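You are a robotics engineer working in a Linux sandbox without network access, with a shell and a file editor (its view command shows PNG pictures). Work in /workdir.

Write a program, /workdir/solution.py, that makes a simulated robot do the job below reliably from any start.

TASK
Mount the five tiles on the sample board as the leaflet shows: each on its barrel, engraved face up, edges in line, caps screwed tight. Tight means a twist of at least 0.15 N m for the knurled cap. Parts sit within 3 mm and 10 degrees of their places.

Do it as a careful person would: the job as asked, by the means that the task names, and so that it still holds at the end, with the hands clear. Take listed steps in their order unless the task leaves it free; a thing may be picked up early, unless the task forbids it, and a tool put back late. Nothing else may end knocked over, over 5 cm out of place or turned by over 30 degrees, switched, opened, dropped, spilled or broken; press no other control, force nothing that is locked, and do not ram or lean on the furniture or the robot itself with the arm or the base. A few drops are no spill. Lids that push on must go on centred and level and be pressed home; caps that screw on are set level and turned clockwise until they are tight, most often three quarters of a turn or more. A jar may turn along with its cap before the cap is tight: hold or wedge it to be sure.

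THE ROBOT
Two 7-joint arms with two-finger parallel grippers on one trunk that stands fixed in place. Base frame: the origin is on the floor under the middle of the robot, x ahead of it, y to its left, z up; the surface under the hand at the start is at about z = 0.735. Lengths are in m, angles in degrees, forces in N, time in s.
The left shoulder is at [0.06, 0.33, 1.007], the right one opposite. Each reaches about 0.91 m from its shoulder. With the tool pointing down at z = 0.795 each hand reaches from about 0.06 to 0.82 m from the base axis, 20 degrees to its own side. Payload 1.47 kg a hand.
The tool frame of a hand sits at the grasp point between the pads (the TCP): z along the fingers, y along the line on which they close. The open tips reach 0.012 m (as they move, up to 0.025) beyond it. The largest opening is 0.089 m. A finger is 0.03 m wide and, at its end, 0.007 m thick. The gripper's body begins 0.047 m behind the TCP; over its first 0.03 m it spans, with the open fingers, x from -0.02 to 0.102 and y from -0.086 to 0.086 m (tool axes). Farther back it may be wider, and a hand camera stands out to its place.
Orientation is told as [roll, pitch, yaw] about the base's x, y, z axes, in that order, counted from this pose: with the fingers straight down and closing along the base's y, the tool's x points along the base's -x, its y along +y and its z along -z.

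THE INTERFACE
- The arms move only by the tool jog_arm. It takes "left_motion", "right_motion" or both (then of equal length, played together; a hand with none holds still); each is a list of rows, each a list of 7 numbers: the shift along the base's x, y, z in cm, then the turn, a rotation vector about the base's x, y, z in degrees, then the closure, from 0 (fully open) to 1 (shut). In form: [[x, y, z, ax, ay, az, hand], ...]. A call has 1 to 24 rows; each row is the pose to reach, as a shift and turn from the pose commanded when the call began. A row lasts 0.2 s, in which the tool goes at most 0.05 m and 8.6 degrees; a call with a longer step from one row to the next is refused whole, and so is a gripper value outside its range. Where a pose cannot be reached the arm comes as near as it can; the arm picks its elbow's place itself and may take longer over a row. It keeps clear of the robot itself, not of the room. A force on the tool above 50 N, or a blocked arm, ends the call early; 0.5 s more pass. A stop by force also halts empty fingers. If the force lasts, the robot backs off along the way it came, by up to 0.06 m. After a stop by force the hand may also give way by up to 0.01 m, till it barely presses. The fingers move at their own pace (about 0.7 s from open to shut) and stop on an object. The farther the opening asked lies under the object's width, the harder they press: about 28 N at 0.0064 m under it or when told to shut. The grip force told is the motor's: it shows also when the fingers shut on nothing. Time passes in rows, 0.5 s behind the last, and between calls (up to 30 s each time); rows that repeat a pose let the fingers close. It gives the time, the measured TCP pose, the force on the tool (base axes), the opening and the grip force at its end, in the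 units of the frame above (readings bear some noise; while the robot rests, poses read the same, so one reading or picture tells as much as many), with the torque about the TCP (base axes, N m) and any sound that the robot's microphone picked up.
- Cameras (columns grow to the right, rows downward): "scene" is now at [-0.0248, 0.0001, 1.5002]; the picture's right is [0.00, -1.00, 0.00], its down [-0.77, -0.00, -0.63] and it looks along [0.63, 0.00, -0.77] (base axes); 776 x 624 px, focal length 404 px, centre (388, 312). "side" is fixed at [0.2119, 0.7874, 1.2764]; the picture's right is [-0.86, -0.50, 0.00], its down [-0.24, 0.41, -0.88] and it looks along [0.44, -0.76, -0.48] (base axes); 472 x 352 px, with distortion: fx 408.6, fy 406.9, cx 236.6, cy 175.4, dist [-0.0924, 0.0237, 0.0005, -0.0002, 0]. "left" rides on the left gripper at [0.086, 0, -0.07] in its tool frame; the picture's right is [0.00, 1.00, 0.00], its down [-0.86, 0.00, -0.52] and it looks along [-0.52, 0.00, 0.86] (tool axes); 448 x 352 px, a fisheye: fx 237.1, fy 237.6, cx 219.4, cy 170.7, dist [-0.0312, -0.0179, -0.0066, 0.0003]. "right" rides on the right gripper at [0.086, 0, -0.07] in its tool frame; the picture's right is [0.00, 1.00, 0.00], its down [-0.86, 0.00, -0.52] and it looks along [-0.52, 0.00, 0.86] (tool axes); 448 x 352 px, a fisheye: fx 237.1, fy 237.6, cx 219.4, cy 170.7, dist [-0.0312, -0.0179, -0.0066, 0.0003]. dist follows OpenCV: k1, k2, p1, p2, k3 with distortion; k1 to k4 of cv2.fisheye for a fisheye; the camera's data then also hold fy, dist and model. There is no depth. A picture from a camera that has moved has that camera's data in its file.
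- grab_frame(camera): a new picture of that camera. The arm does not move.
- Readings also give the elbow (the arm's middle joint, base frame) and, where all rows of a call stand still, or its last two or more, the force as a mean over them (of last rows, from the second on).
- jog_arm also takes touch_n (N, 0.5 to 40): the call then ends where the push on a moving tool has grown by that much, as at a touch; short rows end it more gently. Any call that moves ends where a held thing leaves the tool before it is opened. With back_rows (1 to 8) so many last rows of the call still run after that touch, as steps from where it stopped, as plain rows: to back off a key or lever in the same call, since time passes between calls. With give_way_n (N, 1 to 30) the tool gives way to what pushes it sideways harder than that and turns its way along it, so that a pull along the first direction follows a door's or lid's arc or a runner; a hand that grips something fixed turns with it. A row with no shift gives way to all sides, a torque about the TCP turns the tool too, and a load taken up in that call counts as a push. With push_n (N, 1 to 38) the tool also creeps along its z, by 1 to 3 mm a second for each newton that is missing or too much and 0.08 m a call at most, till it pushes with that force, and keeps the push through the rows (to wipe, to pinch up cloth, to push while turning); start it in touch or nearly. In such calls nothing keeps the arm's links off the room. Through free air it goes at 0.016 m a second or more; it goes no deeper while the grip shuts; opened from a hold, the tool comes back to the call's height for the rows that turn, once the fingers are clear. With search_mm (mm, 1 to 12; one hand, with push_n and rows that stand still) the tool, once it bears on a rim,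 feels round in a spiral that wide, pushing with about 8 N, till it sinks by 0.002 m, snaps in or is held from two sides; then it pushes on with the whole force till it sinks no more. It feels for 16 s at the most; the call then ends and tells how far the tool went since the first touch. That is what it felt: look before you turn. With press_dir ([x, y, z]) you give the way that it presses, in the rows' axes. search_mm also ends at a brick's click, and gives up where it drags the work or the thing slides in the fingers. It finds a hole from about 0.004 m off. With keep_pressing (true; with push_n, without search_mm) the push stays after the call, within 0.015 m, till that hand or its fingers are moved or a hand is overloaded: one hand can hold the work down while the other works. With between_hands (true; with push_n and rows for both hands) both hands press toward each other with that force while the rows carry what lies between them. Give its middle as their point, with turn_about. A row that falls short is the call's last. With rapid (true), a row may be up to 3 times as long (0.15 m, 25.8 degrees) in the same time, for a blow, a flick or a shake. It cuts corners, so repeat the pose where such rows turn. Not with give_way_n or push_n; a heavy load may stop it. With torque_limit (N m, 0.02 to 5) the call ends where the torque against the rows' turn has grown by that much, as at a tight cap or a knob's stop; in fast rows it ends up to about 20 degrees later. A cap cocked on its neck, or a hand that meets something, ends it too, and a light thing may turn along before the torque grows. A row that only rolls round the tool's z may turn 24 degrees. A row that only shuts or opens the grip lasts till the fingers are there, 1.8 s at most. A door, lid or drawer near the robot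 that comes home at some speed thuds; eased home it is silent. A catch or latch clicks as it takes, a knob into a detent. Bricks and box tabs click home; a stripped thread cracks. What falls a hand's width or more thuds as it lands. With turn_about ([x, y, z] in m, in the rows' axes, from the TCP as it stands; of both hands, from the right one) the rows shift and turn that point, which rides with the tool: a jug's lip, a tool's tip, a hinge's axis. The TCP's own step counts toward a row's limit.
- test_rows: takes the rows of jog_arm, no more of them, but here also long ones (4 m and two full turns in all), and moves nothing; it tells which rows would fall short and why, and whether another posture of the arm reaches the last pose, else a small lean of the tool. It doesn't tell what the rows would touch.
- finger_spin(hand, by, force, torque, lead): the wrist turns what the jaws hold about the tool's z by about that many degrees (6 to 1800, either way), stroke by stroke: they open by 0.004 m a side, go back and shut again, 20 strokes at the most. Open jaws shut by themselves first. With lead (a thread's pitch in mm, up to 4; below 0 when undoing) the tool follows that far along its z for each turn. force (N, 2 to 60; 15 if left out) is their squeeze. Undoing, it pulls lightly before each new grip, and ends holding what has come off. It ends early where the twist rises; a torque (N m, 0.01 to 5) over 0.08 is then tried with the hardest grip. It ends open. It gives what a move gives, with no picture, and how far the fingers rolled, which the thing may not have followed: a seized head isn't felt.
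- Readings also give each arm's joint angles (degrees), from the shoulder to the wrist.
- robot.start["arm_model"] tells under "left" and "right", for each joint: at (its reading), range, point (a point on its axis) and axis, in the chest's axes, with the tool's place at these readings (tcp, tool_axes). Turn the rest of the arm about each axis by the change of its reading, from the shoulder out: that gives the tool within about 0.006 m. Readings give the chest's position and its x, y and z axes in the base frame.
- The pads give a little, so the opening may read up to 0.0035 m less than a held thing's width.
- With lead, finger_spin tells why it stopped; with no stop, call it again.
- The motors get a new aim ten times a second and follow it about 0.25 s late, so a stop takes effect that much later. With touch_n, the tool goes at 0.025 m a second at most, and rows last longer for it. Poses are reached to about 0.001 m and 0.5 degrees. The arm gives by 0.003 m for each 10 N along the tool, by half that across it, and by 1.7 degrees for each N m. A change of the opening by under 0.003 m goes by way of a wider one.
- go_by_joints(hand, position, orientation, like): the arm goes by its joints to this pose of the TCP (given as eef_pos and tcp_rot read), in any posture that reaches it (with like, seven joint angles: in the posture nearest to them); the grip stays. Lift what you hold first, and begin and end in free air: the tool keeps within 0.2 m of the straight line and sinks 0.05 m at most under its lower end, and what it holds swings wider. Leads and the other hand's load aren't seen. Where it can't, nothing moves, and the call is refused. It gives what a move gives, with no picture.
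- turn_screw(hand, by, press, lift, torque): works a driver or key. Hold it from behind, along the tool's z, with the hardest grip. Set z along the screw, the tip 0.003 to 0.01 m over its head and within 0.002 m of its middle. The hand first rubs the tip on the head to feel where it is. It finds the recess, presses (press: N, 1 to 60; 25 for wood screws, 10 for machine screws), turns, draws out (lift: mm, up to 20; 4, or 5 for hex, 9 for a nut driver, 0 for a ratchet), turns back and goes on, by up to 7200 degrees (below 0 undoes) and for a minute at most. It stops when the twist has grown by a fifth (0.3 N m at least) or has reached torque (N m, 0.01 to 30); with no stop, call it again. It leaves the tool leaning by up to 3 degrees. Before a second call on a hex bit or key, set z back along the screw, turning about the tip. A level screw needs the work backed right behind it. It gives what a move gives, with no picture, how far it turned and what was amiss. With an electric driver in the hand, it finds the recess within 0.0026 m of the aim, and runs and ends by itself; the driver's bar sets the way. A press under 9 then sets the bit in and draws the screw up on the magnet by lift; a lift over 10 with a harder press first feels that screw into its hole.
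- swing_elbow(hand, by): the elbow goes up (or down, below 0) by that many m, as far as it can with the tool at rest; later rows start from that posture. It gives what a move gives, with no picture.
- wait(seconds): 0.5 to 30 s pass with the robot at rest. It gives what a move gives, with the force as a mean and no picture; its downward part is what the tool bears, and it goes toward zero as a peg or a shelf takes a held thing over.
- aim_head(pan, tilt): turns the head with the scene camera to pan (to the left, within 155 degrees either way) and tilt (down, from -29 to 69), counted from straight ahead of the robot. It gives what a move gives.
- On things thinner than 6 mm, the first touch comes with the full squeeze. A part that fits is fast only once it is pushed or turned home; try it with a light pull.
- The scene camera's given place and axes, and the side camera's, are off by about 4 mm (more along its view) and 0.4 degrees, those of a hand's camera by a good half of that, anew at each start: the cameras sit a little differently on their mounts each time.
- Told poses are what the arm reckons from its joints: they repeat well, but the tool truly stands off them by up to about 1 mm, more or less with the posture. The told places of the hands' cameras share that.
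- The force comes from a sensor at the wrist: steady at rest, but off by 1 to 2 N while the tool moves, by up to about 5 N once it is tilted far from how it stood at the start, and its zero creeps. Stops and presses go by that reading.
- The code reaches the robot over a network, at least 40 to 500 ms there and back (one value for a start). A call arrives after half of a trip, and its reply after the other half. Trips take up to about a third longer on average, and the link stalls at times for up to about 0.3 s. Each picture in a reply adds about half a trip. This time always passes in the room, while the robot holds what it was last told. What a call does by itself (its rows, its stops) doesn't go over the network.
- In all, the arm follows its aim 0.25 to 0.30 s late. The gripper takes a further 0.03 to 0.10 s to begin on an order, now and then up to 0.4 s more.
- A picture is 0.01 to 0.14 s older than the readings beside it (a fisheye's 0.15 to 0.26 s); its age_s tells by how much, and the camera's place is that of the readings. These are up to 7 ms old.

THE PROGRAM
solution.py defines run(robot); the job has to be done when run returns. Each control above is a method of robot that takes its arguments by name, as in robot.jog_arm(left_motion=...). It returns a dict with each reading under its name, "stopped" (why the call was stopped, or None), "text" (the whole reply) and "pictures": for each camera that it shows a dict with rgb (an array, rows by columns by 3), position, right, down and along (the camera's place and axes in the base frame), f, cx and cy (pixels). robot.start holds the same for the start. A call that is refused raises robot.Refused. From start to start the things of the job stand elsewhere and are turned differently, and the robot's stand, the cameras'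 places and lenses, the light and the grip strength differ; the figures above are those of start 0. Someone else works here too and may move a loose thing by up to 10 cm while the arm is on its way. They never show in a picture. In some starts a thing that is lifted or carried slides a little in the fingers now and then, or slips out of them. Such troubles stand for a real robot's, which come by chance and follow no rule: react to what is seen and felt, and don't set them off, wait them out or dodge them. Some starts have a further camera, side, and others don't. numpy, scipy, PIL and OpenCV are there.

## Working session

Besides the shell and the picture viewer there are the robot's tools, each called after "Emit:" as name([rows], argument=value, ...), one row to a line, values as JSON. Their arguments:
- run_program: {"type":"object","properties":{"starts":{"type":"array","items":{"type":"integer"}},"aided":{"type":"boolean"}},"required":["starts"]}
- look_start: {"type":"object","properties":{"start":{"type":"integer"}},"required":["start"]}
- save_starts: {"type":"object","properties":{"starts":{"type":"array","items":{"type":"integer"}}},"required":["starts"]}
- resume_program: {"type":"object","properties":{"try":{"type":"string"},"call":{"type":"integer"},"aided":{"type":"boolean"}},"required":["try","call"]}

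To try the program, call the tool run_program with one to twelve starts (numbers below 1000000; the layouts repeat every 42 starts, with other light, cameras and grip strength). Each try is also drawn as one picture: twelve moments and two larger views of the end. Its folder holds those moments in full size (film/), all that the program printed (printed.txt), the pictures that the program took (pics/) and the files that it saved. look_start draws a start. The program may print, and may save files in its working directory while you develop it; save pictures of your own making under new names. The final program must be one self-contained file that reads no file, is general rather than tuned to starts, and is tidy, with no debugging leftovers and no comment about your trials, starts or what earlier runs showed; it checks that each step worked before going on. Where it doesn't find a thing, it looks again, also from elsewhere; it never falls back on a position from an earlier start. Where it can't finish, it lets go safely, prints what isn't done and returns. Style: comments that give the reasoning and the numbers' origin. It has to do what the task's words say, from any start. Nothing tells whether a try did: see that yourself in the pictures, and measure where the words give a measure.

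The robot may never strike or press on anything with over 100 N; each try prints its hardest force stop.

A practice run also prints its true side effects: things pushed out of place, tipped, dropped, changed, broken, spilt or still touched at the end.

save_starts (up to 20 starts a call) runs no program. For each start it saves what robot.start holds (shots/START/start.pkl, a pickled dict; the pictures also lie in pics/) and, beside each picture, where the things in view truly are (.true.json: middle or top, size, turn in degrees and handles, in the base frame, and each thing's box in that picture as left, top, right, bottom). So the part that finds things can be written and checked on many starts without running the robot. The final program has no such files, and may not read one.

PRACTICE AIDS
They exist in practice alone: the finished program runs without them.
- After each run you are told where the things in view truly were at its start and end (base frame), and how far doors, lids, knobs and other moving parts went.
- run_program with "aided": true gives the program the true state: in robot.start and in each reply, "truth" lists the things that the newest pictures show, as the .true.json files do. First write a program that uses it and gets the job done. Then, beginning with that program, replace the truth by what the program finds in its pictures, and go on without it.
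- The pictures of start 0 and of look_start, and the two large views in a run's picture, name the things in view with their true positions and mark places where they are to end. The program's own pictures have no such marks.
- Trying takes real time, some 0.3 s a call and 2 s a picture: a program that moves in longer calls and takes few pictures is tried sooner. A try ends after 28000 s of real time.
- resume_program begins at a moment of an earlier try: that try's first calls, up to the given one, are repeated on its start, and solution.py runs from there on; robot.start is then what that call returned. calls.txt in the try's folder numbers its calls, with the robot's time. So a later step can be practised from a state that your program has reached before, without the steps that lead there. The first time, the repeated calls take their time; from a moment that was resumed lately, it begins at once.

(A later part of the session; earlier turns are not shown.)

```bash
cd /workdir; cat src/e_job.py src/z_dbg.py
```

```text
FRONT, BACK = TILES[:3], TILES[3:]
STEPS = ([("short barrel", stud) for stud in FRONT] + [("tall barrel", stud) for stud in BACK]
         + [(stud, stud) for stud in TILES] + [("cap", stud) for stud in TILES])
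TIGHT = 0.15
PITCH = 0.001


def seat_height(kind, stud):
    """The height of a part's underside once it is mounted."""
    barrel = HEIGHT["short barrel" if stud in FRONT else "tall barrel"]
    return BOARD_TOP + (barrel + 0.008 if kind == "cap" else barrel if kind in TILES else 0)


def tip_height(stud):
    return seat_height("cap", stud) + 0.007


class Job:
    def __init__(self, robot):
        self.robot = robot
        self.arms = [Arm(robot, "right"), Arm(robot, "left")]
        self.board = self.survey = None
        self.parts = []
        self.done = []

    # ---- looking

    def head_view(self):
        for arm in self.arms:
            arm.park()
        return View(self.robot.grab_frame(camera="scene")["pictures"]["scene"])

    def take_stock(self, calibrate=False):
        for pan, tilt in ((None, None), (8, 52), (-5, 45), (20, 58)):
            if pan is not None:
                self.robot.aim_head(pan=pan, tilt=tilt)
            view = self.head_view()
            self.board = Survey(view).find_board()
            if self.board is not None:
                break
        else:
            raise Setback("the board is not to be seen")
        for arm in self.arms if calibrate else [self.nearest_arm(self.board)]:
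            self.measure_board(arm)
        Fit([view], BOARD_OUTLINE, self.board, BOARD_TOP, (0.025, 0.008, 0.004),
            (0, 0, 0, 0, 0, 0.004, 0.004, 0.008, 0.007, 0.007, 0.007), True)
        self.survey = Survey(view)
        self.survey.map_room(self.board)
        self.parts = [p for p in self.survey.find_parts(self.board) if self.nearest_lean(p) is not None]
        dbg('stock', self.board, self.survey.leaflet, [(p.kind, p.xy) for p in self.parts])  #DBG

    def nearest_arm(self, point):
        return min(self.arms, key=lambda arm: norm(point[:2] - arm.shoulder[:2]))

    def use(self, arm):
        for other in self.arms:
            if other is not arm:
                other.park()

    def board_view(self, arm, view=None):
        view = arm.hide_fingers(view or arm.view())
        for kind, stud in self.done:
            if kind in TILES:
                rim = self.stud(stud) + circle_outline(0.033)[0]
                view.hide(np.vstack([at_height(rim, seat_height(kind, stud) + z) for z in (0, 0.008)]))
        return view

    def measure_board(self, arm):
        self.use(arm)
        arm.set_opening(WIDEST)
        bearing = arm.bearing(self.board)
        distance = min(norm(self.board[:2] - arm.shoulder[:2]), 0.66)
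        views = []
        for swing in (-80, 0, 80) if arm.side == "right" else (80, 0, -80):
            spot = arm.shoulder[:2] + distance * direction(bearing) - 0.04 * direction(bearing + swing)
            arm.go(at_height(spot, 0.88), bearing + swing, 0, rest=1)
            views.append(self.board_view(arm))
        start = self.board
        for view in views:
            view.correct(np.zeros(6))
        plan = Plan(views[1], start[:2], 0.23, 0.002, BOARD_TOP)
        score, yaw = plan.match(BOARD_OUTLINE, start[2] + np.arange(-3, 3.1, 1.5))
        i = np.unravel_index(np.argmax(np.where(norm(plan.xy - start[:2]) < 0.04, score, -1)), score.shape)
        fit = Fit(views, BOARD_OUTLINE, [*plan.xy[i], yaw[i]], BOARD_TOP, (0.012, 0.005, 0.002),
                  (0.02, 0.02, 5, 0.0002, 0, 0.003, 0.003, 0.005, 0.005, 0.005, 0.005), True)
        dbg('calib', arm.side, fit.pose, fit.fix * 1e3, fit.seen, fit.agree)  #DBG
        if fit.agree < 0.7 or fit.seen < 80:
            raise Setback("the board is not where the head camera showed it")
        arm.camera_fix = fit.fix
        self.board = fit.pose + (0, 0, 180 * (sum(lettering_in_front(view, fit.pose) for view in views) < 0))

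    def track_board(self, view):
        fit = Fit([view], BOARD_OUTLINE, self.board, BOARD_TOP, (0.008, 0.004, 0.002),
                  (0.004, 0.004, 2, 0.0002, 0.0005), True)
        dbg('track', (fit.pose - self.board) * (1e3, 1e3, 1), 'raised', fit.raised * 1e3, fit.seen, fit.agree, fit.doubt * 1e3)  #DBG
        if fit.agree < 0.7 or fit.seen < 30:
            self.survey = None
            raise Setback("the board has moved")
        self.board = fit.pose

    def stud(self, name):
        return placed(STUDS[name], self.board)

    def look_at(self, arm, part):
        """Brings the list of parts up to date round the hand; returns the part that lies where `part` should."""
        view = arm.hide_fingers(arm.view())
        seen = [p for p in parts_in_view(view, part.xy, 0.12) if self.survey.open_table(p.xy, self.board, 0.005)]
        nearest = min(seen, key=lambda p: norm(p.xy - part.xy), default=None)
        found = nearest if nearest and norm(nearest.xy - part.xy) < 0.028 else None
        self.parts.remove(part)
        for new in seen:
            old = [p for p in self.parts if norm(p.xy - new.xy) < 0.02]
            new.sure = new is found
            if new.sure or all(p.kind is None for p in old):
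                self.parts = [p for p in self.parts if p not in old] + [new]
        dbg('look', part.kind, part.xy, '->', found and (found.kind, (found.xy - part.xy) * 1e3), [(p.kind, p.xy) for p in seen if p is not found])  #DBG
        return found

    # ---- planning

    def leaflet_gap(self, points):
        behind, beside = np.moveaxis(turned(points[..., :2] - self.survey.leaflet[:2], -self.survey.leaflet[2]), -1, 0)
        return np.maximum(0.4 * (points[..., 2] - TABLE) - behind, abs(beside) - self.survey.leaflet_half - 0.01)

    def clearance(self, points, part):
        xy, z = points[..., :2], points[..., 2]
        solids = [(norm(xy - p.xy) - p.radius, TABLE + HEIGHT[p.kind]) for p in self.parts if p is not part]
        solids += [(norm(xy - self.stud(name)) - 0.031, tip_height(name) + 0.011) for name in STUDS]
        solids += [(board_distance(xy, self.board), BOARD_TOP), (self.survey.at(self.survey.to_clutter, xy), TABLE + 0.03)]
        return min(self.leaflet_gap(points).min(), *(np.maximum(gap, z - top).min() for gap, top in solids))

    @staticmethod
    def within_reach(arm, kind, xy, heading, lean):
        offset = grip_offset(kind, heading, lean)
        return all(arm.reaches(np.r_[xy + offset[:2], z], heading, lean) for z in (TABLE + offset[2], TRAVEL + 0.005))

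    def lean_for(self, arm, kind, xy, swing=0):
        """The least lean with which the arm reaches a spot, turned by `swing` from its bearing."""
        return next((lean for lean in range(0, 46, 3)
                     if self.within_reach(arm, kind, xy, arm.bearing(xy) + swing, lean)), None)

    def nearest_lean(self, part):
        return self.lean_for(self.nearest_arm(part.xy), part.kind, part.xy)

    def best_grip(self, arm, part, leans):
        """The heading and lean that keep the hand best clear of other things; None if out of reach."""
        bearing = arm.bearing(part.xy)
        swings = wrap(part.yaw + np.arange(0, 360, 60) - bearing) if part.kind in TILES else np.arange(-130, 131, 10)
        hand = hand_points(WIDTH[part.kind] + 0.012)
        options = []
        for swing in swings[abs(swings) <= 135]:
            heading = bearing + swing
            usable = [lean for lean in leans if self.within_reach(arm, part.kind, part.xy, heading, lean)]
            for lean in usable[:9:4]:
                tcp = at_height(part.xy, TABLE) + grip_offset(part.kind, heading, lean)
                gap = self.clearance(tcp + hand @ tool_axes(heading, lean).T, part)
                options.append((min(gap, 0.010) - 2e-5 * abs(swing) - 2e-4 * lean, gap, heading, lean))
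        return max(options, default=(None,) * 4)[1:]

    def mounting_leans(self, kind, stud):
        """The arms that serve a stud with the least lean, and that lean."""
        swing = 60 if kind == "cap" else 32
        leans = {arm: self.lean_for(arm, kind, self.stud(stud), swing) for arm in self.arms}
        least = min((lean for lean in leans.values() if lean is not None), default=None)
        if least is None:
            raise Setback("the stud is out of reach")
        return [arm for arm in self.arms if leans[arm] == least], least

    def free_spot(self, part, giver, giver_lean, takers, taker_lean, goal):
        """A bare spot on the table that both the giving and a taking arm reach."""
        spots = np.mgrid[0.3:0.8:0.015, -0.4:0.6:0.015].reshape(2, -1).T
        room = np.min([board_distance(spots, self.board), self.survey.at(self.survey.to_clutter, spots) - 0.06,
                       self.survey.at(self.survey.to_edge, spots) + 0.01]
                      + [norm(spots - p.xy) - p.radius for p in self.parts if p is not part], 0)
        merit = np.minimum(room - part.radius, 0.05) - 0.03 * (norm(spots - part.xy) + norm(spots - goal))
        for i in np.argsort(-merit):
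            xy = spots[i]
            if room[i] > part.radius + 0.012 and self.within_reach(giver, part.kind, xy, giver.bearing(xy), giver_lean) and any(
                    self.within_reach(arm, part.kind, xy + 0.01 * direction(arm.bearing(xy)), arm.bearing(xy) + 32, taker_lean)
                    for arm in takers):
                return xy
        raise Setback("no free spot on the table")

    # ---- handling

    def inspect(self, arm, part, leans=range(0, 46, 3)):
        """Hovers over a part, ready to grip it, and looks at it."""
        gap, heading, lean = self.best_grip(arm, part, leans)
        if gap is None:
            self.parts.remove(part)
            return None
        self.use(arm)
        arm.rise()
        arm.set_opening(WIDTH[part.kind] + 0.012)
        arm.go(at_height(part.xy + grip_offset(part.kind, heading, lean)[:2], TRAVEL), heading, lean, rest=1)
        return self.look_at(arm, part)

    def pick(self, arm, part, leans):
        kind = part.kind
        for _ in range(4):
            expected, part = part, self.inspect(arm, part, leans)
            if part is None or part.kind != kind:
                return None
            gap, heading, lean = self.best_grip(arm, part, leans)
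            if gap is None:
                return None
            if norm(part.xy - expected.xy) < 0.008 and abs(wrap(heading - arm.heading)) < 12 and abs(lean - arm.lean) < 4:
                break
        base = at_height(part.xy, TABLE)
        tcp = base + grip_offset(kind, heading, lean)
        dbg('pick', arm.side, kind, 'gap', gap, 'swing', wrap(heading - arm.bearing(part.xy)), 'lean', lean)  #DBG
        arm.go(tcp + 0.05 * UP, heading, lean)
        if arm.touch_down(tcp, 5) and arm.position[2] > tcp[2] + 0.002:
            raise Setback(f"the fingers met something beside the {kind}")
        arm.grip(0)
        if not WIDTH[kind] - 0.004 < arm.width < WIDTH[kind] + 0.002:
            raise Setback(f"the fingers did not close on the {kind}")
        arm.held = part
        arm.offset = (base - arm.position) @ arm.axes * (1, 0, 1)
        self.parts.remove(part)
        self.held_shift(arm, arm.view())  #DBG
        arm.rise()
        return lean

    def held_shift(self, arm, view):
        """How far the top of the held part appears from where it was gripped; None if it is not recognised."""
        kind = arm.held.kind
        top = arm.position + arm.axes @ arm.offset + HEIGHT[kind] * UP
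        rec('held', kind=kind, top=top, heading=arm.heading, fix=arm.camera_fix)  #DBG
        plan = Plan(view, top[:2], 0.05, 0.0007, top[2])
        score, _ = plan.match(outline_of(kind), [arm.heading])
        i = np.unravel_index(np.argmax(np.where(norm(plan.xy - top[:2]) < 0.015, score, -1)), score.shape)
        fit = Fit([view], outline_of(kind), [*plan.xy[i], arm.heading], top[2], (0.0015, 0.001),
                  (0.003, 0.003, 2 * (kind in TILES), 0.0004))
        shift = turned(fit.pose[:2] - top[:2], -arm.heading)
        dbg('held', kind, 'offset', arm.offset * 1e3, 'shift', shift * 1e3, 'score', score[i], 'agree', fit.agree, fit.seen, 'grown', fit.grown * 1e3, 'w', arm.width)  #DBG
        return shift if score[i] > 0.4 else None

    def put_down(self, arm, xy, lean):
        part, heading = arm.held, arm.bearing(xy)
        tcp = at_height(xy, TABLE) - tool_axes(heading, lean) @ arm.offset
        arm.go(np.r_[tcp[:2], TRAVEL], heading, lean)
        arm.go(tcp + 0.015 * UP)
        arm.touch_down(tcp - 0.003 * UP, 3, step=0.003)
        part.xy, part.yaw = xy, heading
        self.parts.append(part)
        self.release(arm)

    @staticmethod
    def release(arm):
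        arm.grip(WIDTH[arm.held.kind] + 0.012)
        arm.held = None
        arm.rise()

    def fetch(self, kind, stud):
        """Ends with a part of this kind in a hand that can mount it; returns that arm and its lean."""
        takers, lean = self.mounting_leans(kind, stud)
        goal = self.stud(stud)
        for _ in range(30):
            options = []
            for part in self.parts:
                if part.kind == kind or (kind not in TILES and part.kind not in TILES and not part.sure):
                    gaps = {arm: self.best_grip(arm, part, [lean])[0] for arm in takers}
                    direct = [arm for arm, gap in gaps.items() if gap is not None and gap > 0.002]
                    arm = min(direct, key=lambda a: a.parked) if direct else self.nearest_arm(part.xy)
                    cost = 3 * (part.kind != kind) + (not direct) + 0.3 * arm.parked + norm(part.xy - goal)
                    options.append((cost, part, arm, bool(direct)))
            if not options:
                break
            _, part, arm, direct = min(options, key=lambda o: o[0])
            if part.kind != kind:
                self.inspect(arm, part)
                continue
            used = self.pick(arm, part, [lean] if direct else range(0, 46, 3))
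            if used is not None and direct:
                return arm, lean
            if used is not None:
                self.put_down(arm, self.free_spot(arm.held, arm, used, takers, lean, goal), used)
        self.survey = None
        raise Setback(f"no {kind} is to be seen")

    def hand_fits(self, arm, kind, stud, heading, lean):
        tcp = at_height(self.stud(stud), seat_height(kind, stud)) + grip_offset(kind, heading, lean)
        points = tcp + hand_points(WIDTH[kind] + 0.012) @ tool_axes(heading, lean).T
        return self.within_reach(arm, kind, self.stud(stud), heading, lean) and self.leaflet_gap(points).min() > 0.01

    def set_on(self, arm, stud, lean):
        """Lowers the held part onto its stud."""
        kind, bearing = arm.held.kind, arm.bearing(self.stud(stud))
        swings = wrap(self.board[2] + np.arange(0, 360, 60 if kind in TILES else 10) - bearing)
        swings = [s for s in swings if abs(s) <= 125 and self.hand_fits(arm, kind, stud, bearing + s, lean)]
        if not swings:
            raise Setback("the hand does not fit over the stud")
        swing = min(swings, key=lambda s: abs(direction(bearing + s - self.board[2])[0]) + 0.002 * abs(s - 30 * (kind == "cap")))
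        relative = bearing + swing - self.board[2]
        tip, seat = tip_height(stud), seat_height(kind, stud)
        for attempt in range(3):
            heading = self.board[2] + relative
            back = 0.03 * direction(heading) + 0.02 * direction(bearing)
            arm.rise()
            arm.go(at_height(self.stud(stud) - back, AIM), heading, lean, rest=1)
            view = arm.view()
            shift = self.held_shift(arm, view)
            self.board_view(arm, view)
            base = arm.position + arm.axes @ arm.offset
            view.hide(np.vstack([at_height(base[:2] + circle_outline(arm.held.radius + 0.003)[0], base[2] + z) for z in (0, HEIGHT[kind])]))
            self.track_board(view)
            heading = self.board[2] + relative
            offset = arm.offset.copy()
            if shift is not None and abs(shift[0]) > 0.0015:
                offset += at_height(turned([shift[0], 0], arm.heading), 0) @ arm.axes

            def tcp(z):
                return at_height(self.stud(stud), z) - tool_axes(heading, lean) @ offset

            def underside():
                return (arm.position + arm.axes @ offset)[2]

            arm.go(tcp(tip + 0.016), heading, lean)
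            arm.glide(tcp(tip + 0.004), heading, lean, step=0.006)
            dbg('hover error', (arm.position - tcp(tip + 0.004)) * 1e3)  #DBG
            arm.touch_down(tcp(tip - 0.006), 6, step=0.0015)
            dbg('INSERT', kind, stud, attempt, 'sink', (tip - underside()) * 1e3, 'err', (arm.position - tcp(tip))[:2] * 1e3, arm.read('wrist_force'))  #DBG
            if underside() > tip - (0.0025 if kind == 'cap' else 0.004):
                arm.jog([np.zeros(6)] * 3, push_n=5, search_mm=4, press_dir=[0, 0, -1])
                dbg('SEARCH sink', (tip - underside()) * 1e3, 'err', (arm.position - tcp(tip))[:2] * 1e3, 'relative', turned((arm.position - tcp(tip))[:2] * 1e3, -heading))  #DBG
            if kind == "cap":
                if underside() < tip - 0.0025:
                    arm.offset = offset
                    return
            elif underside() < tip - 0.003:
                for force in (3, 6):
                    if underside() > seat + 0.0015:
                        arm.touch_down(arm.position + (seat - 0.002 - underside()) * UP, force, step=0.004)
                dbg('SEAT', kind, stud, (underside() - seat) * 1e3)  #DBG
                if underside() < seat + 0.003:
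                    return
        raise Setback(f"the {kind} does not go onto its stud")

    def screw(self, arm, stud, lean):
        """Turns the held cap clockwise, stroke by stroke, until it is tight."""
        bearing = arm.bearing(self.stud(stud))
        now = wrap(arm.heading - bearing)
        low = high = now
        while low > -140 and self.hand_fits(arm, "cap", stud, bearing + low - 5, lean):
            low -= 5
        while high < 140 and self.hand_fits(arm, "cap", stud, bearing + high + 5, lean):
            high += 5
        step = 24 if lean == 0 else 8
        axis = (arm.position + arm.axes @ arm.offset)[:2]
        total, zero, peak = 0, arm.read("moment")[2], 0

        def roll(angle, sink, step=step, **options):
            count = int(np.ceil(abs(angle) / step))
            if lean:
                options["turn_about"] = [*(axis - arm.position[:2]).tolist(), 0.0]
            return arm.jog([[0, 0, -sink * t, 0, 0, angle * t] for t in np.arange(1, min(count, 24) + 1) / count], **options)

        def twist():
            lever = at_height(arm.position[:2] - axis, 0)
            return arm.read("moment")[2] + np.cross(lever, arm.read("wrist_force"))[2] - zero

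        for _ in range(120):
            now = wrap(arm.heading - bearing)
            if now - low < 8:
                arm.grip(WIDTH["cap"] + 0.010)
                while high - wrap(arm.heading - bearing) > 4:
                    if roll(high - wrap(arm.heading - bearing), 0):
                        raise Setback("the hand was stopped while turning back")
                rise = max(0.0035 - total / 360 * PITCH, 0.001)
                arm.go(at_height(axis, seat_height("cap", stud) + rise) + grip_offset("cap", arm.heading, lean), lean=lean)
                zero = arm.read("moment")[2]
                arm.grip(0)
                if abs(arm.width - WIDTH["cap"]) > 0.003:
                    raise Setback("the cap is not on its stud")
                continue
            if peak < 0.07:
                roll(low - now, (now - low) / 360 * PITCH, torque_limit=0.09)
            else:
                roll(-min(now - low, 7), 0)
            total += now - wrap(arm.heading - bearing)
            dbg('turn', stud, round(total), 'twist', twist(), 'z', (arm.position[2] - grip_offset('cap', 0, lean)[2] - seat_height('cap', stud)) * 1e3, arm.read('wrist_force'))  #DBG
            if twist() > TIGHT + 0.035 or (peak > TIGHT + 0.01 and twist() < peak):
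                return
            peak = max(peak, twist())
            if total > 2600:
                break
        raise Setback("the cap does not get tight")

    def mount(self, kind, stud):
        if self.survey is None:
            self.take_stock(calibrate=not self.arms[1].camera_fix.any())
        arm, lean = self.fetch(kind, stud)
        self.set_on(arm, stud, lean)
        if kind == "cap":
            self.screw(arm, stud, lean)
        self.release(arm)
        self.done.append((kind, stud))
        arm.go(at_height(self.stud(stud) - 0.03 * direction(arm.heading) - 0.02 * direction(arm.bearing(self.stud(stud))), AIM), rest=1)
        self.track_board(self.board_view(arm))

    def recover(self):
        for arm in self.arms:
            if arm.parked:
                continue
            if arm.held and arm.width < WIDTH[arm.held.kind] - 0.005:
                arm.held, self.survey = None, None
            arm.rise()
            if arm.held:
                raise RuntimeError("holding")


def run(robot):
    robot = Spy(robot)  #DBG
    job = Job(robot)
    try:
        for step in STEPS:
            for attempt in range(4):
                try:
                    dbg('STEP', step, attempt)  #DBG
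                    job.mount(*step)
                except Setback as why:
                    print("setback:", why)
                    job.recover()
                if step in job.done:
                    break
            else:
                break
    except Exception:
        import traceback; traceback.print_exc(file=__import__('sys').stdout)  #DBG
    for arm in job.arms:
        arm.park()
    robot.grab_frame(camera="scene")  #DBG
    print("done", len(job.done), "of", len(STEPS))
    finish()  #DBG


_T = [0.0]
def _f(x):
    if isinstance(x, (float, np.floating)): return '%.3f' % x
    if isinstance(x, np.ndarray): return '[' + ' '.join(('%.4f' if abs(x).max() < 1.2 else '%.2f') % v for v in x.ravel()) + ']'
    if isinstance(x, (list, tuple)): return '(' + ', '.join(_f(v) for v in x) + ')'
    return str(x)
def dbg(*a): print('%.1f' % _T[0], *[_f(x) for x in a])
def note(arm, *a):
    r = arm.reply; _T[0] = r['time']
    print('   . %.1f' % r['time'], arm.side[0], *a, _f(arm.position), 'h%.0f l%.1f' % (arm.heading, arm.lean), 'w%.4f' % arm.width, 'F', r[arm.side + '_wrist_force'], 'Mz', r[arm.side + '_moment'][2], 'J7', r[arm.side + '_joint angles'][6], r['stopped'] or '')
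_R = []; _N = [0]; _TR = [None]
class Spy:
    def __init__(s, r): s.r = r
    def __getattr__(s, k): return getattr(s.r, k)
    def grab_frame(s, **k):
        r = s.r.grab_frame(**k); _N[0] += 1; _TR[0] = r.get('truth'); _R.append(dict(tag='pic', pic=_N[0] - 1, t=_T[0], truth=_TR[0])); return r
def rec(tag, **k): _R.append(dict(tag=tag, pic=_N[0] - 1, t=_T[0], **k))
def finish():
    import pickle; pickle.dump(_R, open('rec.pkl', 'wb')); print(' ' * 4000)
```

```bash
cd /workdir; diff <(cat src/[a-e]_*.py src/z_dbg.py) solution.py; for s in 3 47 48; do echo == $s; grep -v '^   \.' runs/015_start$s/printed.txt | cut -c1-700 | sed -n '1,200p' | grep -v '^ *$' | tail -32; done
```

```text
994a995,1023
> def note(arm,*a): _T[0]=arm.reply['time']
> def screw(self, arm, stud, lean):
>     bearing = arm.bearing(self.stud(stud)); axis=(arm.position + arm.axes @ arm.offset)[:2]
>     sw=lambda: wrap(arm.heading-bearing); total=0
>     def roll(angle, sink=0, step=24, **o):
>         n=int(np.ceil(abs(angle)/step)); return arm.jog([[0,0,-sink*t,0,0,angle*t] for t in np.arange(1,n+1)/n],**o)
>     def regrip(rise):
>         arm.grip(0.032); roll(140-sw()); arm.go(at_height(axis, seat_height('cap',stud)+rise)+grip_offset('cap',arm.heading,0),lean=0)
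>         z=arm.read('moment')[2]; arm.grip(0); return z
>     def tr(tag):
>         arm.view(); print(tag,[(t['name'][:7],t['yaw'],t['centre']) for t in _TR[0] if 'board' in t['name'] or norm(np.array(t['centre'][:2])-axis)<0.01 and 'barrel' not in t['name']],'grip',arm.read('grip_force'))
>     for k in range(8):
>         s0=sw(); st=roll(-140-s0,(s0+140)/360*PITCH,torque_limit=0.1); total+=s0-sw()
>         if k==0 and not st:
>             f0=arm.read('wrist_force')[2]; arm.jog([[0,0,0.0012,0,0,0]]*3); print('pull after',round(total),f0,arm.read('wrist_force')[2]); arm.jog([[0,0,-0.0012,0,0,0]])
>         if st: break
>         regrip(max(0.0035-total/360*PITCH,0.001))
>     print('total',round(total),arm.read('moment')[2]); tr('stop')
>     def probe(tag,step,n):
>         out=[]
>         for i in range(n): roll(step); out.append(round(float(z-arm.read('moment')[2]),2))
>         print(tag,out); tr(tag)
>     z=regrip(0.0005); probe('slow',-3,22)
>     roll(-96); tr('fast'); probe('slow2',-3,12)
>     z=regrip(0.0005); roll(-96); tr('fast2')
>     print('limit .17',roll(-40,step=4,torque_limit=0.17)); arm.grip(0.032); arm.grip(0);print('limit .2',roll(-40,step=4,torque_limit=0.2)); tr('lim')
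>     arm.grip(0.032); z=arm.read('moment')[2]; arm.grip(0); probe('loosen',3,22)
> Job.screw=screw
> STEPS=[('short barrel','white'),('white','white'),('cap','white')]
== 3
82.7 held white offset [-0.31 0.00 24.20] shift [-0.9328 -0.9800] score 0.695 agree 0.845 84 grown 0.069 w 0.054
86.5 held white offset [-0.31 0.00 24.20] shift [3.96 -0.58] score 0.490 agree 0.786 84 grown -0.205 w 0.054
86.5 track [-0.0336 0.1710 -0.0004] raised -0.138 92 1.000 [0.2459 0.2272]
89.4 hover error [-0.3712 0.0432 -0.1989]
91.5 INSERT white white 0 sink 0.299 err [1.0288 0.2432] [0.0000 0.4000 1.0000]
96.8 SEARCH sink 14.905 err [3.43 -1.16] relative [3.59 0.45]
96.8 SEAT white white 0.095
100.6 track [-0.4610 -0.2004 -0.0193] raised -0.153 97 1.000 [0.2383 0.2224]
100.6 STEP (cap, white) 0
102.8 look cap [0.4788 0.3158] -> (cap, [-0.0178 0.3922]) ()
102.8 pick left cap gap 0.020 swing 0.000 lean 0
108.7 held cap offset [0.30 -0.00 26.90] shift [-0.3453 -0.2101] score 0.318 agree 0.521 48 grown -0.293 w 0.022
111.7 held cap offset [0.30 -0.00 26.90] shift [-2.53 -0.05] score 0.337 agree 0.562 48 grown 0.138 w 0.022
111.7 track [0.22 -1.29 0.11] raised -0.082 121 1.000 [0.1827 0.2044]
114.8 hover error [-0.5250 -0.0210 -0.6016]
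117.0 INSERT cap white 0 sink 3.502 err [0.2750 0.8790] [0.0000 0.3000 0.7000]
pull after 159 0.6 -1.8
total 1450 -0.05
stop [('grey sa', -85.0, [0.506, 0.094, 0.763]), ('white t', -24.0, [0.488, 0.217, 0.767]), ('knurled', 180.0, [0.488, 0.217, 0.778])] grip 27.4
slow [-0.07, -0.04, -0.05, -0.12, -0.05, -0.13, -0.15, -0.14, -0.1, -0.13, -0.07, -0.09, -0.02, -0.07, -0.11, -0.18, -0.17, -0.19, -0.24, -0.17, -0.13, -0.15]
slow [('grey sa', -85.0, [0.506, 0.094, 0.763]), ('white t', -25.0, [0.488, 0.217, 0.767]), ('knurled', 148.0, [0.488, 0.217, 0.778])] grip 27.9
fast [('grey sa', -85.0, [0.506, 0.094, 0.763]), ('white t', -25.0, [0.488, 0.217, 0.767]), ('knurled', 147.0, [0.488, 0.217, 0.778])] grip 28.1
slow2 [-0.09, -0.05, -0.06, -0.14, -0.23, -0.21, -0.19, -0.16, -0.08, -0.11, -0.09, -0.04]
slow2 [('grey sa', -85.0, [0.506, 0.094, 0.763]), ('white t', -25.0, [0.488, 0.217, 0.767]), ('knurled', 145.0, [0.488, 0.217, 0.778])] grip 28.4
fast2 [('grey sa', -85.0, [0.506, 0.094, 0.763]), ('white t', -25.0, [0.488, 0.217, 0.767]), ('knurled', 145.0, [0.488, 0.217, 0.778])] grip 28.3
limit .17 stopped in row 3 (left hand): the torque grew by the amount asked; the commanded pose is now the measured one
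limit .2 stopped in row 6 (left hand): the torque grew by the amount asked; the commanded pose is now the measured one
lim [('grey sa', -85.0, [0.506, 0.094, 0.763]), ('white t', -25.0, [0.488, 0.217, 0.767]), ('knurled', 145.0, [0.488, 0.217, 0.778])] grip 27.6
loosen [0.15, 0.24, 0.27, 0.18, 0.13, 0.14, 0.14, 0.07, 0.05, 0.01, 0.04, 0.13, 0.2, 0.21, 0.17, 0.17, 0.16, 0.11, 0.11, 0.12, 0.08, 0.04]
loosen [('grey sa', -85.0, [0.506, 0.094, 0.763]), ('white t', -24.0, [0.488, 0.217, 0.767]), ('knurled', 174.0, [0.488, 0.217, 0.778])] grip 27.8
254.5 track [-0.1355 -0.0102 0.0817] raised 0.124 131 1.000 [0.33 3.99]
done 3 of 3
== 47
88.1 pick left white gap 0.012 swing -11.692 lean 0
96.1 held white offset [0.55 0.00 23.70] shift [-0.4285 -0.5565] score 0.586 agree 0.833 84 grown 0.008 w 0.054
101.1 held white offset [0.55 0.00 23.70] shift [-1.1326 -0.6164] score 0.517 agree 1.000 84 grown -0.196 w 0.054
101.1 track [-0.3463 0.0270 -0.1129] raised -0.117 93 1.000 [0.2445 0.2230]
105.2 hover error [0.0002 0.2978 -0.0981]
107.8 INSERT white white 0 sink 6.097 err [0.3002 -0.7022] [-0.1000 0.1000 -0.1000]
109.7 SEAT white white 1.303
114.4 track [0.0691 0.0658 0.0105] raised -0.158 96 1.000 [0.2424 0.2223]
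114.4 STEP (cap, white) 0
117.6 look cap [0.7167 0.2475] -> (cap, [0.3425 0.2762]) ()
117.6 pick left cap gap 0.019 swing 0.000 lean 0
125.0 held cap offset [-0.18 0.00 27.00] shift [-0.82 -2.15] score 0.400 agree 0.625 48 grown 0.209 w 0.022
129.6 held cap offset [-0.18 0.00 27.00] shift [-3.49 -0.47] score 0.376 agree 0.542 48 grown 0.072 w 0.022
129.6 track [0.3619 -0.2636 0.1106] raised -0.048 121 1.000 [0.1823 0.1980]
133.8 hover error [-0.7482 0.1530 0.2987]
136.2 INSERT cap white 0 sink 3.201 err [-0.0482 0.1530] [-0.1000 -0.3000 0.1000]
pull after 151 -0.2 -2.0
total 1442 -0.03
stop [('grey sa', -85.0, [0.588, 0.154, 0.763]), ('white t', 95.0, [0.567, 0.277, 0.767]), ('knurled', 35.0, [0.567, 0.277, 0.778])] grip 28.1
slow [-0.05, -0.08, -0.08, -0.08, -0.1, -0.12, -0.18, -0.21, -0.19, -0.19, -0.24, -0.13, -0.14, -0.14, -0.11, -0.1, -0.07, -0.13, -0.19, -0.26, -0.29, -0.23]
slow [('grey sa', -84.0, [0.588, 0.154, 0.763]), ('white t', 95.0, [0.567, 0.277, 0.767]), ('knurled', 1.0, [0.567, 0.277, 0.778])] grip 28.1
fast [('grey sa', -84.0, [0.588, 0.154, 0.763]), ('white t', 95.0, [0.567, 0.277, 0.767]), ('knurled', -2.0, [0.567, 0.277, 0.778])] grip 27.8
slow2 [-0.17, -0.1, -0.13, -0.09, 0.02, -0.12, -0.22, -0.28, -0.26, -0.24, -0.19, -0.16]
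slow2 [('grey sa', -84.0, [0.588, 0.154, 0.763]), ('white t', 95.0, [0.567, 0.277, 0.767]), ('knurled', -3.0, [0.567, 0.277, 0.778])] grip 28.3
fast2 [('grey sa', -85.0, [0.588, 0.155, 0.763]), ('white t', 95.0, [0.567, 0.277, 0.767]), ('knurled', -4.0, [0.567, 0.277, 0.778])] grip 27.7
limit .17 stopped in row 3 (left hand): the torque grew by the amount asked; the commanded pose is now the measured one
limit .2 stopped in row 9 (left hand): the torque grew by the amount asked; the commanded pose is now the measured one
lim [('grey sa', -85.0, [0.588, 0.155, 0.763]), ('white t', 95.0, [0.567, 0.277, 0.767]), ('knurled', -5.0, [0.567, 0.277, 0.778])] grip 28.0
loosen [0.17, 0.19, 0.18, 0.2, 0.23, 0.23, 0.13, 0.19, 0.13, 0.06, 0.11, 0.03, 0.08, 0.04, 0.06, 0.02, 0.03, 0.04, 0.02, 0.03, 0.03, 0.0]
loosen [('grey sa', -85.0, [0.588, 0.155, 0.763]), ('white t', 95.0, [0.567, 0.277, 0.767]), ('knurled', 54.0, [0.567, 0.277, 0.778])] grip 27.9
312.5 track [-0.8111 -0.0861 0.0550] raised -0.167 132 1.000 [0.39 3.98]
done 3 of 3
== 48
103.5 held white offset [0.39 -0.00 23.70] shift [-0.1657 0.2551] score 0.731 agree 0.798 84 grown -0.027 w 0.054
108.6 held white offset [0.39 -0.00 23.70] shift [-1.81 -0.40] score 0.556 agree 0.667 84 grown -0.342 w 0.054
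108.6 track [0.0559 0.3788 -0.1422] raised 0.085 94 1.000 [0.2215 0.2491]
110.9 hover error [0.1859 -0.1072 -0.1947]
112.8 INSERT white white 0 sink -0.105 err [0.4859 0.1928] [0.3000 -0.1000 0.2000]
118.2 SEARCH sink 15.192 err [-2.11 0.99] relative [-2.30 -0.40]
118.2 SEAT white white -0.192
121.4 track [-0.0639 -0.0512 -0.0178] raised 0.111 98 1.000 [0.2168 0.2471]
121.4 STEP (cap, white) 0
123.3 look cap [0.7061 0.2894] -> (cap, [0.0504 -0.1296]) ()
123.3 pick left cap gap 0.034 swing 0.000 lean 0
128.4 held cap offset [-0.58 -0.00 26.90] shift [-0.7710 -0.5681] score 0.485 agree 0.542 48 grown -0.019 w 0.021
131.3 held cap offset [-0.58 -0.00 26.90] shift [-2.35 0.92] score 0.340 agree 0.562 48 grown -0.136 w 0.021
131.3 track [0.3778 -0.5603 0.1204] raised 0.192 122 1.000 [0.1709 0.2115]
133.6 hover error [0.1835 -0.3646 0.5026]
135.6 INSERT cap white 0 sink 3.198 err [-0.2165 -0.4646] [0.5000 0.7000 0.5000]
pull after 142 0.8 -1.6
total 1463 -0.08
stop [('grey sa', -95.0, [0.549, 0.151, 0.763]), ('white t', 145.0, [0.551, 0.276, 0.767]), ('knurled', -23.0, [0.55, 0.275, 0.778])] grip 28.1
slow [-0.17, -0.2, -0.16, -0.12, -0.14, -0.07, 0.0, -0.04, -0.06, -0.09, -0.16, -0.21, -0.23, -0.18, -0.14, -0.12, -0.11, -0.09, -0.08, 0.0, -0.08, -0.13]
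slow [('grey sa', -95.0, [0.549, 0.151, 0.763]), ('white t', 145.0, [0.551, 0.276, 0.767]), ('knurled', -36.0, [0.551, 0.275, 0.778])] grip 27.3
fast [('grey sa', -95.0, [0.549, 0.151, 0.763]), ('white t', 145.0, [0.551, 0.276, 0.767]), ('knurled', -39.0, [0.551, 0.275, 0.778])] grip 28.3
slow2 [-0.18, -0.21, -0.17, -0.14, -0.11, -0.08, -0.04, -0.08, -0.1, -0.23, -0.22, -0.2]
slow2 [('grey sa', -95.0, [0.549, 0.151, 0.763]), ('white t', 145.0, [0.551, 0.276, 0.767]), ('knurled', -40.0, [0.551, 0.275, 0.778])] grip 28.4
fast2 [('grey sa', -95.0, [0.549, 0.151, 0.763]), ('white t', 145.0, [0.551, 0.276, 0.767]), ('knurled', -40.0, [0.551, 0.275, 0.778])] grip 27.7
limit .17 stopped in row 3 (left hand): the torque grew by the amount asked; the commanded pose is now the measured one
limit .2 stopped in row 2 (left hand): the torque grew by the amount asked; the commanded pose is now the measured one
lim [('grey sa', -95.0, [0.549, 0.151, 0.763]), ('white t', 145.0, [0.551, 0.276, 0.767]), ('knurled', -40.0, [0.551, 0.275, 0.778])] grip 28.1
loosen [0.16, 0.18, 0.24, 0.22, 0.22, 0.15, 0.09, 0.14, 0.1, 0.05, 0.03, 0.04, 0.04, 0.05, 0.03, 0.04, 0.02, 0.03, 0.03, 0.03, 0.01, 0.0]
loosen [('grey sa', -95.0, [0.549, 0.151, 0.763]), ('white t', 145.0, [0.551, 0.276, 0.767]), ('knurled', 19.0, [0.551, 0.275, 0.778])] grip 27.4
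250.7 track [-1.26 0.12 -0.26] raised 0.133 68 1.000 [0.44 3.98]
done 3 of 3
```

```bash
cd /workdir; for s in 54 61 63; do echo == $s; grep -v '^   \.' runs/015_start$s/printed.txt | cut -c1-500 | grep -v '^ *$' | grep -v 'track\|look\|hover' | tail -24; done; ls runs; grep -n 'turn white' runs/013_start0/printed.txt | head -40
```

```text
== 54
96.9 INSERT white white 0 sink 1.400 err [-0.0018 0.2713] [-1.0000 0.1000 0.1000]
100.7 SEARCH sink 15.399 err [-0.8018 0.7713] relative [-1.1125 0.0149]
100.7 SEAT white white -0.399
103.9 STEP (cap, white) 0
107.0 pick left cap gap 0.008 swing 40.000 lean 0
112.2 held cap offset [-0.14 0.00 27.30] shift [-1.1164 -0.2589] score 0.855 agree 0.542 48 grown 0.082 w 0.021
117.0 held cap offset [-0.14 0.00 27.30] shift [-0.17 -2.08] score 0.260 agree 0.458 48 grown 0.154 w 0.021
121.4 INSERT cap white 0 sink 1.399 err [0.2453 -0.5075] [-1.0000 0.3000 0.0000]
126.9 SEARCH sink 3.899 err [-0.2547 0.3925] relative [-0.4494 -0.1302]
pull after 88 -0.5 -3.0
total 1443 -0.01
stop [('grey sa', -163.0, [0.467, 0.081, 0.763]), ('white t', 136.0, [0.584, 0.125, 0.767]), ('knurled', -7.0, [0.584, 0.125, 0.778])] grip 28.1
slow [-0.17, -0.19, -0.15, -0.14, -0.1, -0.09, -0.05, 0.01, -0.08, -0.16, -0.18, -0.16, -0.23, -0.05, -0.13, -0.16, -0.12, -0.09, -0.02, -0.01, -0.11, -0.14]
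slow [('grey sa', -163.0, [0.467, 0.081, 0.763]), ('white t', 136.0, [0.584, 0.125, 0.767]), ('knurled', -21.0, [0.584, 0.125, 0.778])] grip 27.9
fast [('grey sa', -163.0, [0.467, 0.081, 0.763]), ('white t', 136.0, [0.584, 0.125, 0.767]), ('knurled', -24.0, [0.584, 0.125, 0.778])] grip 27.8
slow2 [-0.2, -0.17, -0.13, -0.11, -0.11, -0.08, 0.0, -0.06, -0.13, -0.23, -0.15, -0.2]
slow2 [('grey sa', -163.0, [0.467, 0.081, 0.763]), ('white t', 136.0, [0.584, 0.125, 0.767]), ('knurled', -25.0, [0.584, 0.125, 0.778])] grip 27.9
fast2 [('grey sa', -163.0, [0.467, 0.081, 0.763]), ('white t', 136.0, [0.584, 0.125, 0.767]), ('knurled', -25.0, [0.584, 0.125, 0.778])] grip 27.6
limit .17 stopped in row 3 (left hand): the torque grew by the amount asked; the commanded pose is now the measured one
limit .2 stopped in row 2 (left hand): the torque grew by the amount asked; the commanded pose is now the measured one
lim [('grey sa', -163.0, [0.467, 0.081, 0.763]), ('white t', 136.0, [0.584, 0.125, 0.767]), ('knurled', -25.0, [0.584, 0.125, 0.778])] grip 27.1
loosen [0.14, 0.18, 0.19, 0.21, 0.15, 0.12, 0.11, 0.11, 0.09, 0.09, 0.08, 0.05, 0.05, 0.03, 0.02, 0.01, 0.04, 0.03, 0.03, 0.0, 0.0, -0.02]
loosen [('grey sa', -163.0, [0.467, 0.081, 0.763]), ('white t', 136.0, [0.584, 0.125, 0.767]), ('knurled', 35.0, [0.584, 0.125, 0.778])] grip 28.1
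done 3 of 3
== 61
94.3 INSERT white white 0 sink 0.801 err [-0.2846 -0.1705] [-0.4000 0.4000 0.4000]
98.5 SEARCH sink 15.501 err [-1.18 1.23] relative [-1.62 0.53]
98.5 SEAT white white -0.501
102.6 STEP (cap, white) 0
105.0 pick left cap gap 0.019 swing 20.000 lean 0
111.5 held cap offset [0.05 -0.00 27.30] shift [-3.16 -0.09] score 0.462 agree 0.458 48 grown -0.401 w 0.022
115.2 held cap offset [0.05 -0.00 27.30] shift [-2.68 0.76] score 0.581 agree 0.500 48 grown -0.143 w 0.022
120.8 INSERT cap white 0 sink 0.477 err [-0.1325 -0.3531] [-0.2000 0.4000 -0.3000]
128.7 SEARCH sink 3.657 err [-0.3325 0.1469] relative [-0.3268 0.1594]
pull after 174 2.3 -0.7
total 1446 -0.02
stop [('grey sa', 92.0, [0.441, 0.21, 0.763]), ('white t', 32.0, [0.455, 0.086, 0.767]), ('knurled', 143.0, [0.455, 0.086, 0.778])] grip 27.6
slow [-0.06, -0.01, -0.04, -0.01, -0.03, -0.08, -0.1, -0.13, -0.12, -0.15, -0.16, -0.13, -0.16, -0.23, -0.2, -0.18, -0.16, -0.11, -0.07, -0.08, -0.02, -0.03]
slow [('grey sa', 92.0, [0.441, 0.21, 0.763]), ('white t', 32.0, [0.455, 0.086, 0.767]), ('knurled', 115.0, [0.455, 0.086, 0.778])] grip 27.6
fast [('grey sa', 92.0, [0.441, 0.21, 0.763]), ('white t', 32.0, [0.455, 0.086, 0.767]), ('knurled', 113.0, [0.455, 0.086, 0.778])] grip 27.9
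slow2 [-0.25, -0.19, -0.13, -0.14, -0.13, -0.1, -0.02, 0.03, -0.05, -0.13, -0.21, -0.17]
slow2 [('grey sa', 92.0, [0.441, 0.21, 0.763]), ('white t', 32.0, [0.455, 0.086, 0.767]), ('knurled', 112.0, [0.455, 0.086, 0.778])] grip 27.7
fast2 [('grey sa', 92.0, [0.441, 0.21, 0.763]), ('white t', 32.0, [0.455, 0.086, 0.767]), ('knurled', 111.0, [0.455, 0.086, 0.778])] grip 27.8
limit .17 stopped in row 4 (left hand): the torque grew by the amount asked; the commanded pose is now the measured one
limit .2 stopped in row 2 (left hand): the torque grew by the amount asked; the commanded pose is now the measured one
lim [('grey sa', 92.0, [0.441, 0.21, 0.763]), ('white t', 32.0, [0.455, 0.086, 0.767]), ('knurled', 111.0, [0.455, 0.086, 0.778])] grip 27.7
loosen [0.13, 0.16, 0.21, 0.19, 0.14, 0.15, 0.16, 0.08, 0.04, 0.09, 0.08, 0.06, 0.03, 0.04, 0.02, 0.03, 0.03, 0.02, 0.01, 0.01, 0.0, 0.01]
loosen [('grey sa', 92.0, [0.441, 0.21, 0.763]), ('white t', 32.0, [0.455, 0.086, 0.767]), ('knurled', 171.0, [0.455, 0.086, 0.778])] grip 27.6
done 3 of 3
== 63
103.0 held white offset [-0.47 -0.00 24.30] shift [1.0756 -0.7165] score 0.627 agree 0.940 84 grown -0.245 w 0.054
107.3 INSERT white white 0 sink 1.900 err [-0.5344 0.4972] [-0.3000 0.4000 -0.7000]
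115.4 SEARCH sink 14.702 err [-2.43 -0.30] relative [-2.25 0.99]
115.4 SEAT white white 0.298
118.8 STEP (cap, white) 0
125.5 pick right cap gap 0.029 swing 0.000 lean 0
130.7 held cap offset [0.08 0.00 26.90] shift [-0.04 -1.25] score 0.526 agree 0.750 48 grown -0.199 w 0.022
133.4 held cap offset [0.08 0.00 26.90] shift [-2.12 0.33] score 0.372 agree 0.396 48 grown -0.149 w 0.022
137.9 INSERT cap white 0 sink 3.401 err [-0.1171 -0.1040] [-0.1000 0.4000 -0.1000]
pull after 129 1.8 -0.1
total 1450 -0.07
stop [('grey sa', 90.0, [0.566, -0.099, 0.763]), ('white t', 151.0, [0.576, -0.223, 0.767]), ('knurled', 57.0, [0.576, -0.223, 0.778])] grip 28.3
slow [-0.1, -0.1, -0.13, -0.11, -0.11, -0.18, -0.13, -0.16, -0.12, -0.06, -0.07, -0.01, -0.12, -0.16, -0.17, -0.2, -0.27, -0.21, -0.2, -0.09, -0.14, -0.13]
slow [('grey sa', 90.0, [0.566, -0.099, 0.763]), ('white t', 151.0, [0.576, -0.223, 0.767]), ('knurled', 29.0, [0.576, -0.223, 0.778])] grip 28.0
fast [('grey sa', 90.0, [0.566, -0.099, 0.763]), ('white t', 151.0, [0.576, -0.223, 0.767]), ('knurled', 27.0, [0.576, -0.223, 0.778])] grip 28.0
slow2 [0.04, -0.09, -0.2, -0.07, -0.16, -0.19, -0.17, -0.16, -0.06, -0.07, -0.03, -0.03]
slow2 [('grey sa', 90.0, [0.566, -0.099, 0.763]), ('white t', 151.0, [0.576, -0.223, 0.767]), ('knurled', 26.0, [0.576, -0.223, 0.778])] grip 27.8
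fast2 [('grey sa', 90.0, [0.566, -0.099, 0.763]), ('white t', 151.0, [0.576, -0.223, 0.767]), ('knurled', 25.0, [0.576, -0.223, 0.778])] grip 28.1
limit .17 stopped in row 6 (right hand): the torque grew by the amount asked; the commanded pose is now the measured one
limit .2 stopped in row 2 (right hand): the torque grew by the amount asked; the commanded pose is now the measured one
lim [('grey sa', 90.0, [0.566, -0.099, 0.763]), ('white t', 151.0, [0.576, -0.223, 0.767]), ('knurled', 25.0, [0.576, -0.223, 0.778])] grip 28.1
loosen [0.11, 0.12, 0.2, 0.16, 0.15, 0.17, 0.16, 0.11, 0.09, 0.04, 0.07, 0.03, 0.06, 0.02, 0.03, 0.02, 0.03, 0.03, 0.01, 0.02, 0.02, 0.01]
loosen [('grey sa', 90.0, [0.566, -0.099, 0.763]), ('white t', 151.0, [0.576, -0.223, 0.767]), ('knurled', 84.0, [0.576, -0.223, 0.778])] grip 27.5
done 3 of 3
002_start1
004_start0
005_start0
006_start0
007_start0
008_start0
009_start0
010_start0
011_start1
011_start3
011_start4
011_start9
012_start47
012_start48
012_start50
012_start54
012_start57
012_start59
012_start61
012_start63
012_start67
012_start69
012_start70
012_start73
013_start0
013_start1
014_start0
015_start3
015_start47
015_start48
015_start54
015_start61
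015_start63
371:423.8 turn white 155 twist 0.021 z 3.840 [-2.20 -2.50 0.20]
377:432.9 turn white 440 twist -0.020 z 1.640 [-0.2000 -0.6000 0.3000]
383:442.1 turn white 726 twist 0.013 z 1.340 [-2.30 -2.50 0.30]
389:451.4 turn white 1010 twist 0.010 z 1.540 [-0.90 1.20 0.20]
395:460.9 turn white 1296 twist -0.030 z 1.240 [-0.6000 -0.9000 0.3000]
401:469.1 turn white 1458 twist -0.080 z 0.440 [-0.3000 0.1000 0.1000]
403:469.9 turn white 1460 twist -0.050 z 0.440 [-0.3000 0.0000 0.5000]
405:470.8 turn white 1463 twist -0.080 z 0.240 [0.0000 -0.3000 0.4000]
407:471.7 turn white 1466 twist -0.169 z 0.140 [0.2000 -0.8000 0.4000]
409:472.6 turn white 1470 twist -0.149 z -0.060 [0.90 -1.20 0.40]
411:473.5 turn white 1475 twist -0.078 z -0.260 [1.60 -1.40 0.20]
413:474.4 turn white 1478 twist 0.002 z -0.360 [1.70 -1.60 0.60]
415:475.3 turn white 1480 twist 0.030 z -0.560 [0.0000 0.0000 0.4000]
417:476.1 turn white 1480 twist 0.030 z -0.560 [-0.3000 -0.2000 0.3000]
419:476.9 turn white 1480 twist 0.030 z -0.660 [-0.2000 0.0000 0.1000]
421:477.7 turn white 1480 twist 0.020 z -0.660 [-0.2000 0.1000 0.2000]
423:478.5 turn white 1480 twist 0.009 z -0.760 [-0.8000 0.3000 0.6000]
425:479.3 turn white 1480 twist 0.041 z -0.760 [0.90 -1.30 0.20]
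427:480.2 turn white 1482 twist -0.020 z -0.860 [0.2000 0.0000 0.3000]
429:481.0 turn white 1483 twist 0.010 z -0.960 [0.2000 0.0000 0.3000]
431:481.8 turn white 1483 twist -0.019 z -1.060 [0.8000 -0.9000 0.3000]
433:482.7 turn white 1485 twist -0.029 z -1.160 [0.4000 -0.3000 0.4000]
435:483.5 turn white 1486 twist -0.079 z -0.960 [0.8000 -1.1000 0.3000]
437:484.4 turn white 1492 twist -0.090 z -1.160 [0.4000 0.5000 0.4000]
439:485.3 turn white 1496 twist -0.130 z -1.360 [0.2000 -0.2000 0.4000]
441:486.2 turn white 1500 twist -0.147 z -1.560 [1.60 -1.10 0.40]
443:487.1 turn white 1503 twist -0.169 z -1.560 [0.5000 -1.0000 0.5000]
445:488.0 turn white 1506 twist -0.037 z -1.460 [0.80 -1.70 0.40]
447:488.9 turn white 1507 twist 0.052 z -1.460 [1.1000 -0.9000 0.6000]
449:489.8 turn white 1510 twist 0.031 z -1.460 [0.1000 -0.7000 0.7000]
451:490.6 turn white 1511 twist -0.021 z -1.560 [-0.4000 -0.2000 0.5000]
453:491.4 turn white 1512 twist -0.021 z -1.560 [-0.4000 -0.2000 0.5000]
455:492.2 turn white 1512 twist -0.047 z -1.460 [0.60 -1.90 0.50]
457:493.1 turn white 1515 twist -0.100 z -1.660 [0.4000 0.3000 0.6000]
459:494.1 turn white 1521 twist -0.089 z -1.660 [0.2000 -0.8000 0.5000]
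461:494.9 turn white 1524 twist -0.070 z -1.760 [0.4000 0.5000 0.6000]
463:495.8 turn white 1527 twist -0.080 z -1.360 [-0.90 -2.00 0.70]
465:496.7 turn white 1529 twist -0.048 z -1.560 [0.7000 -0.6000 0.5000]
467:497.6 turn white 1533 twist -0.061 z -1.460 [-0.8000 -0.7000 0.6000]
469:498.5 turn white 1537 twist -0.058 z -1.460 [0.4000 -0.4000 0.6000]
```

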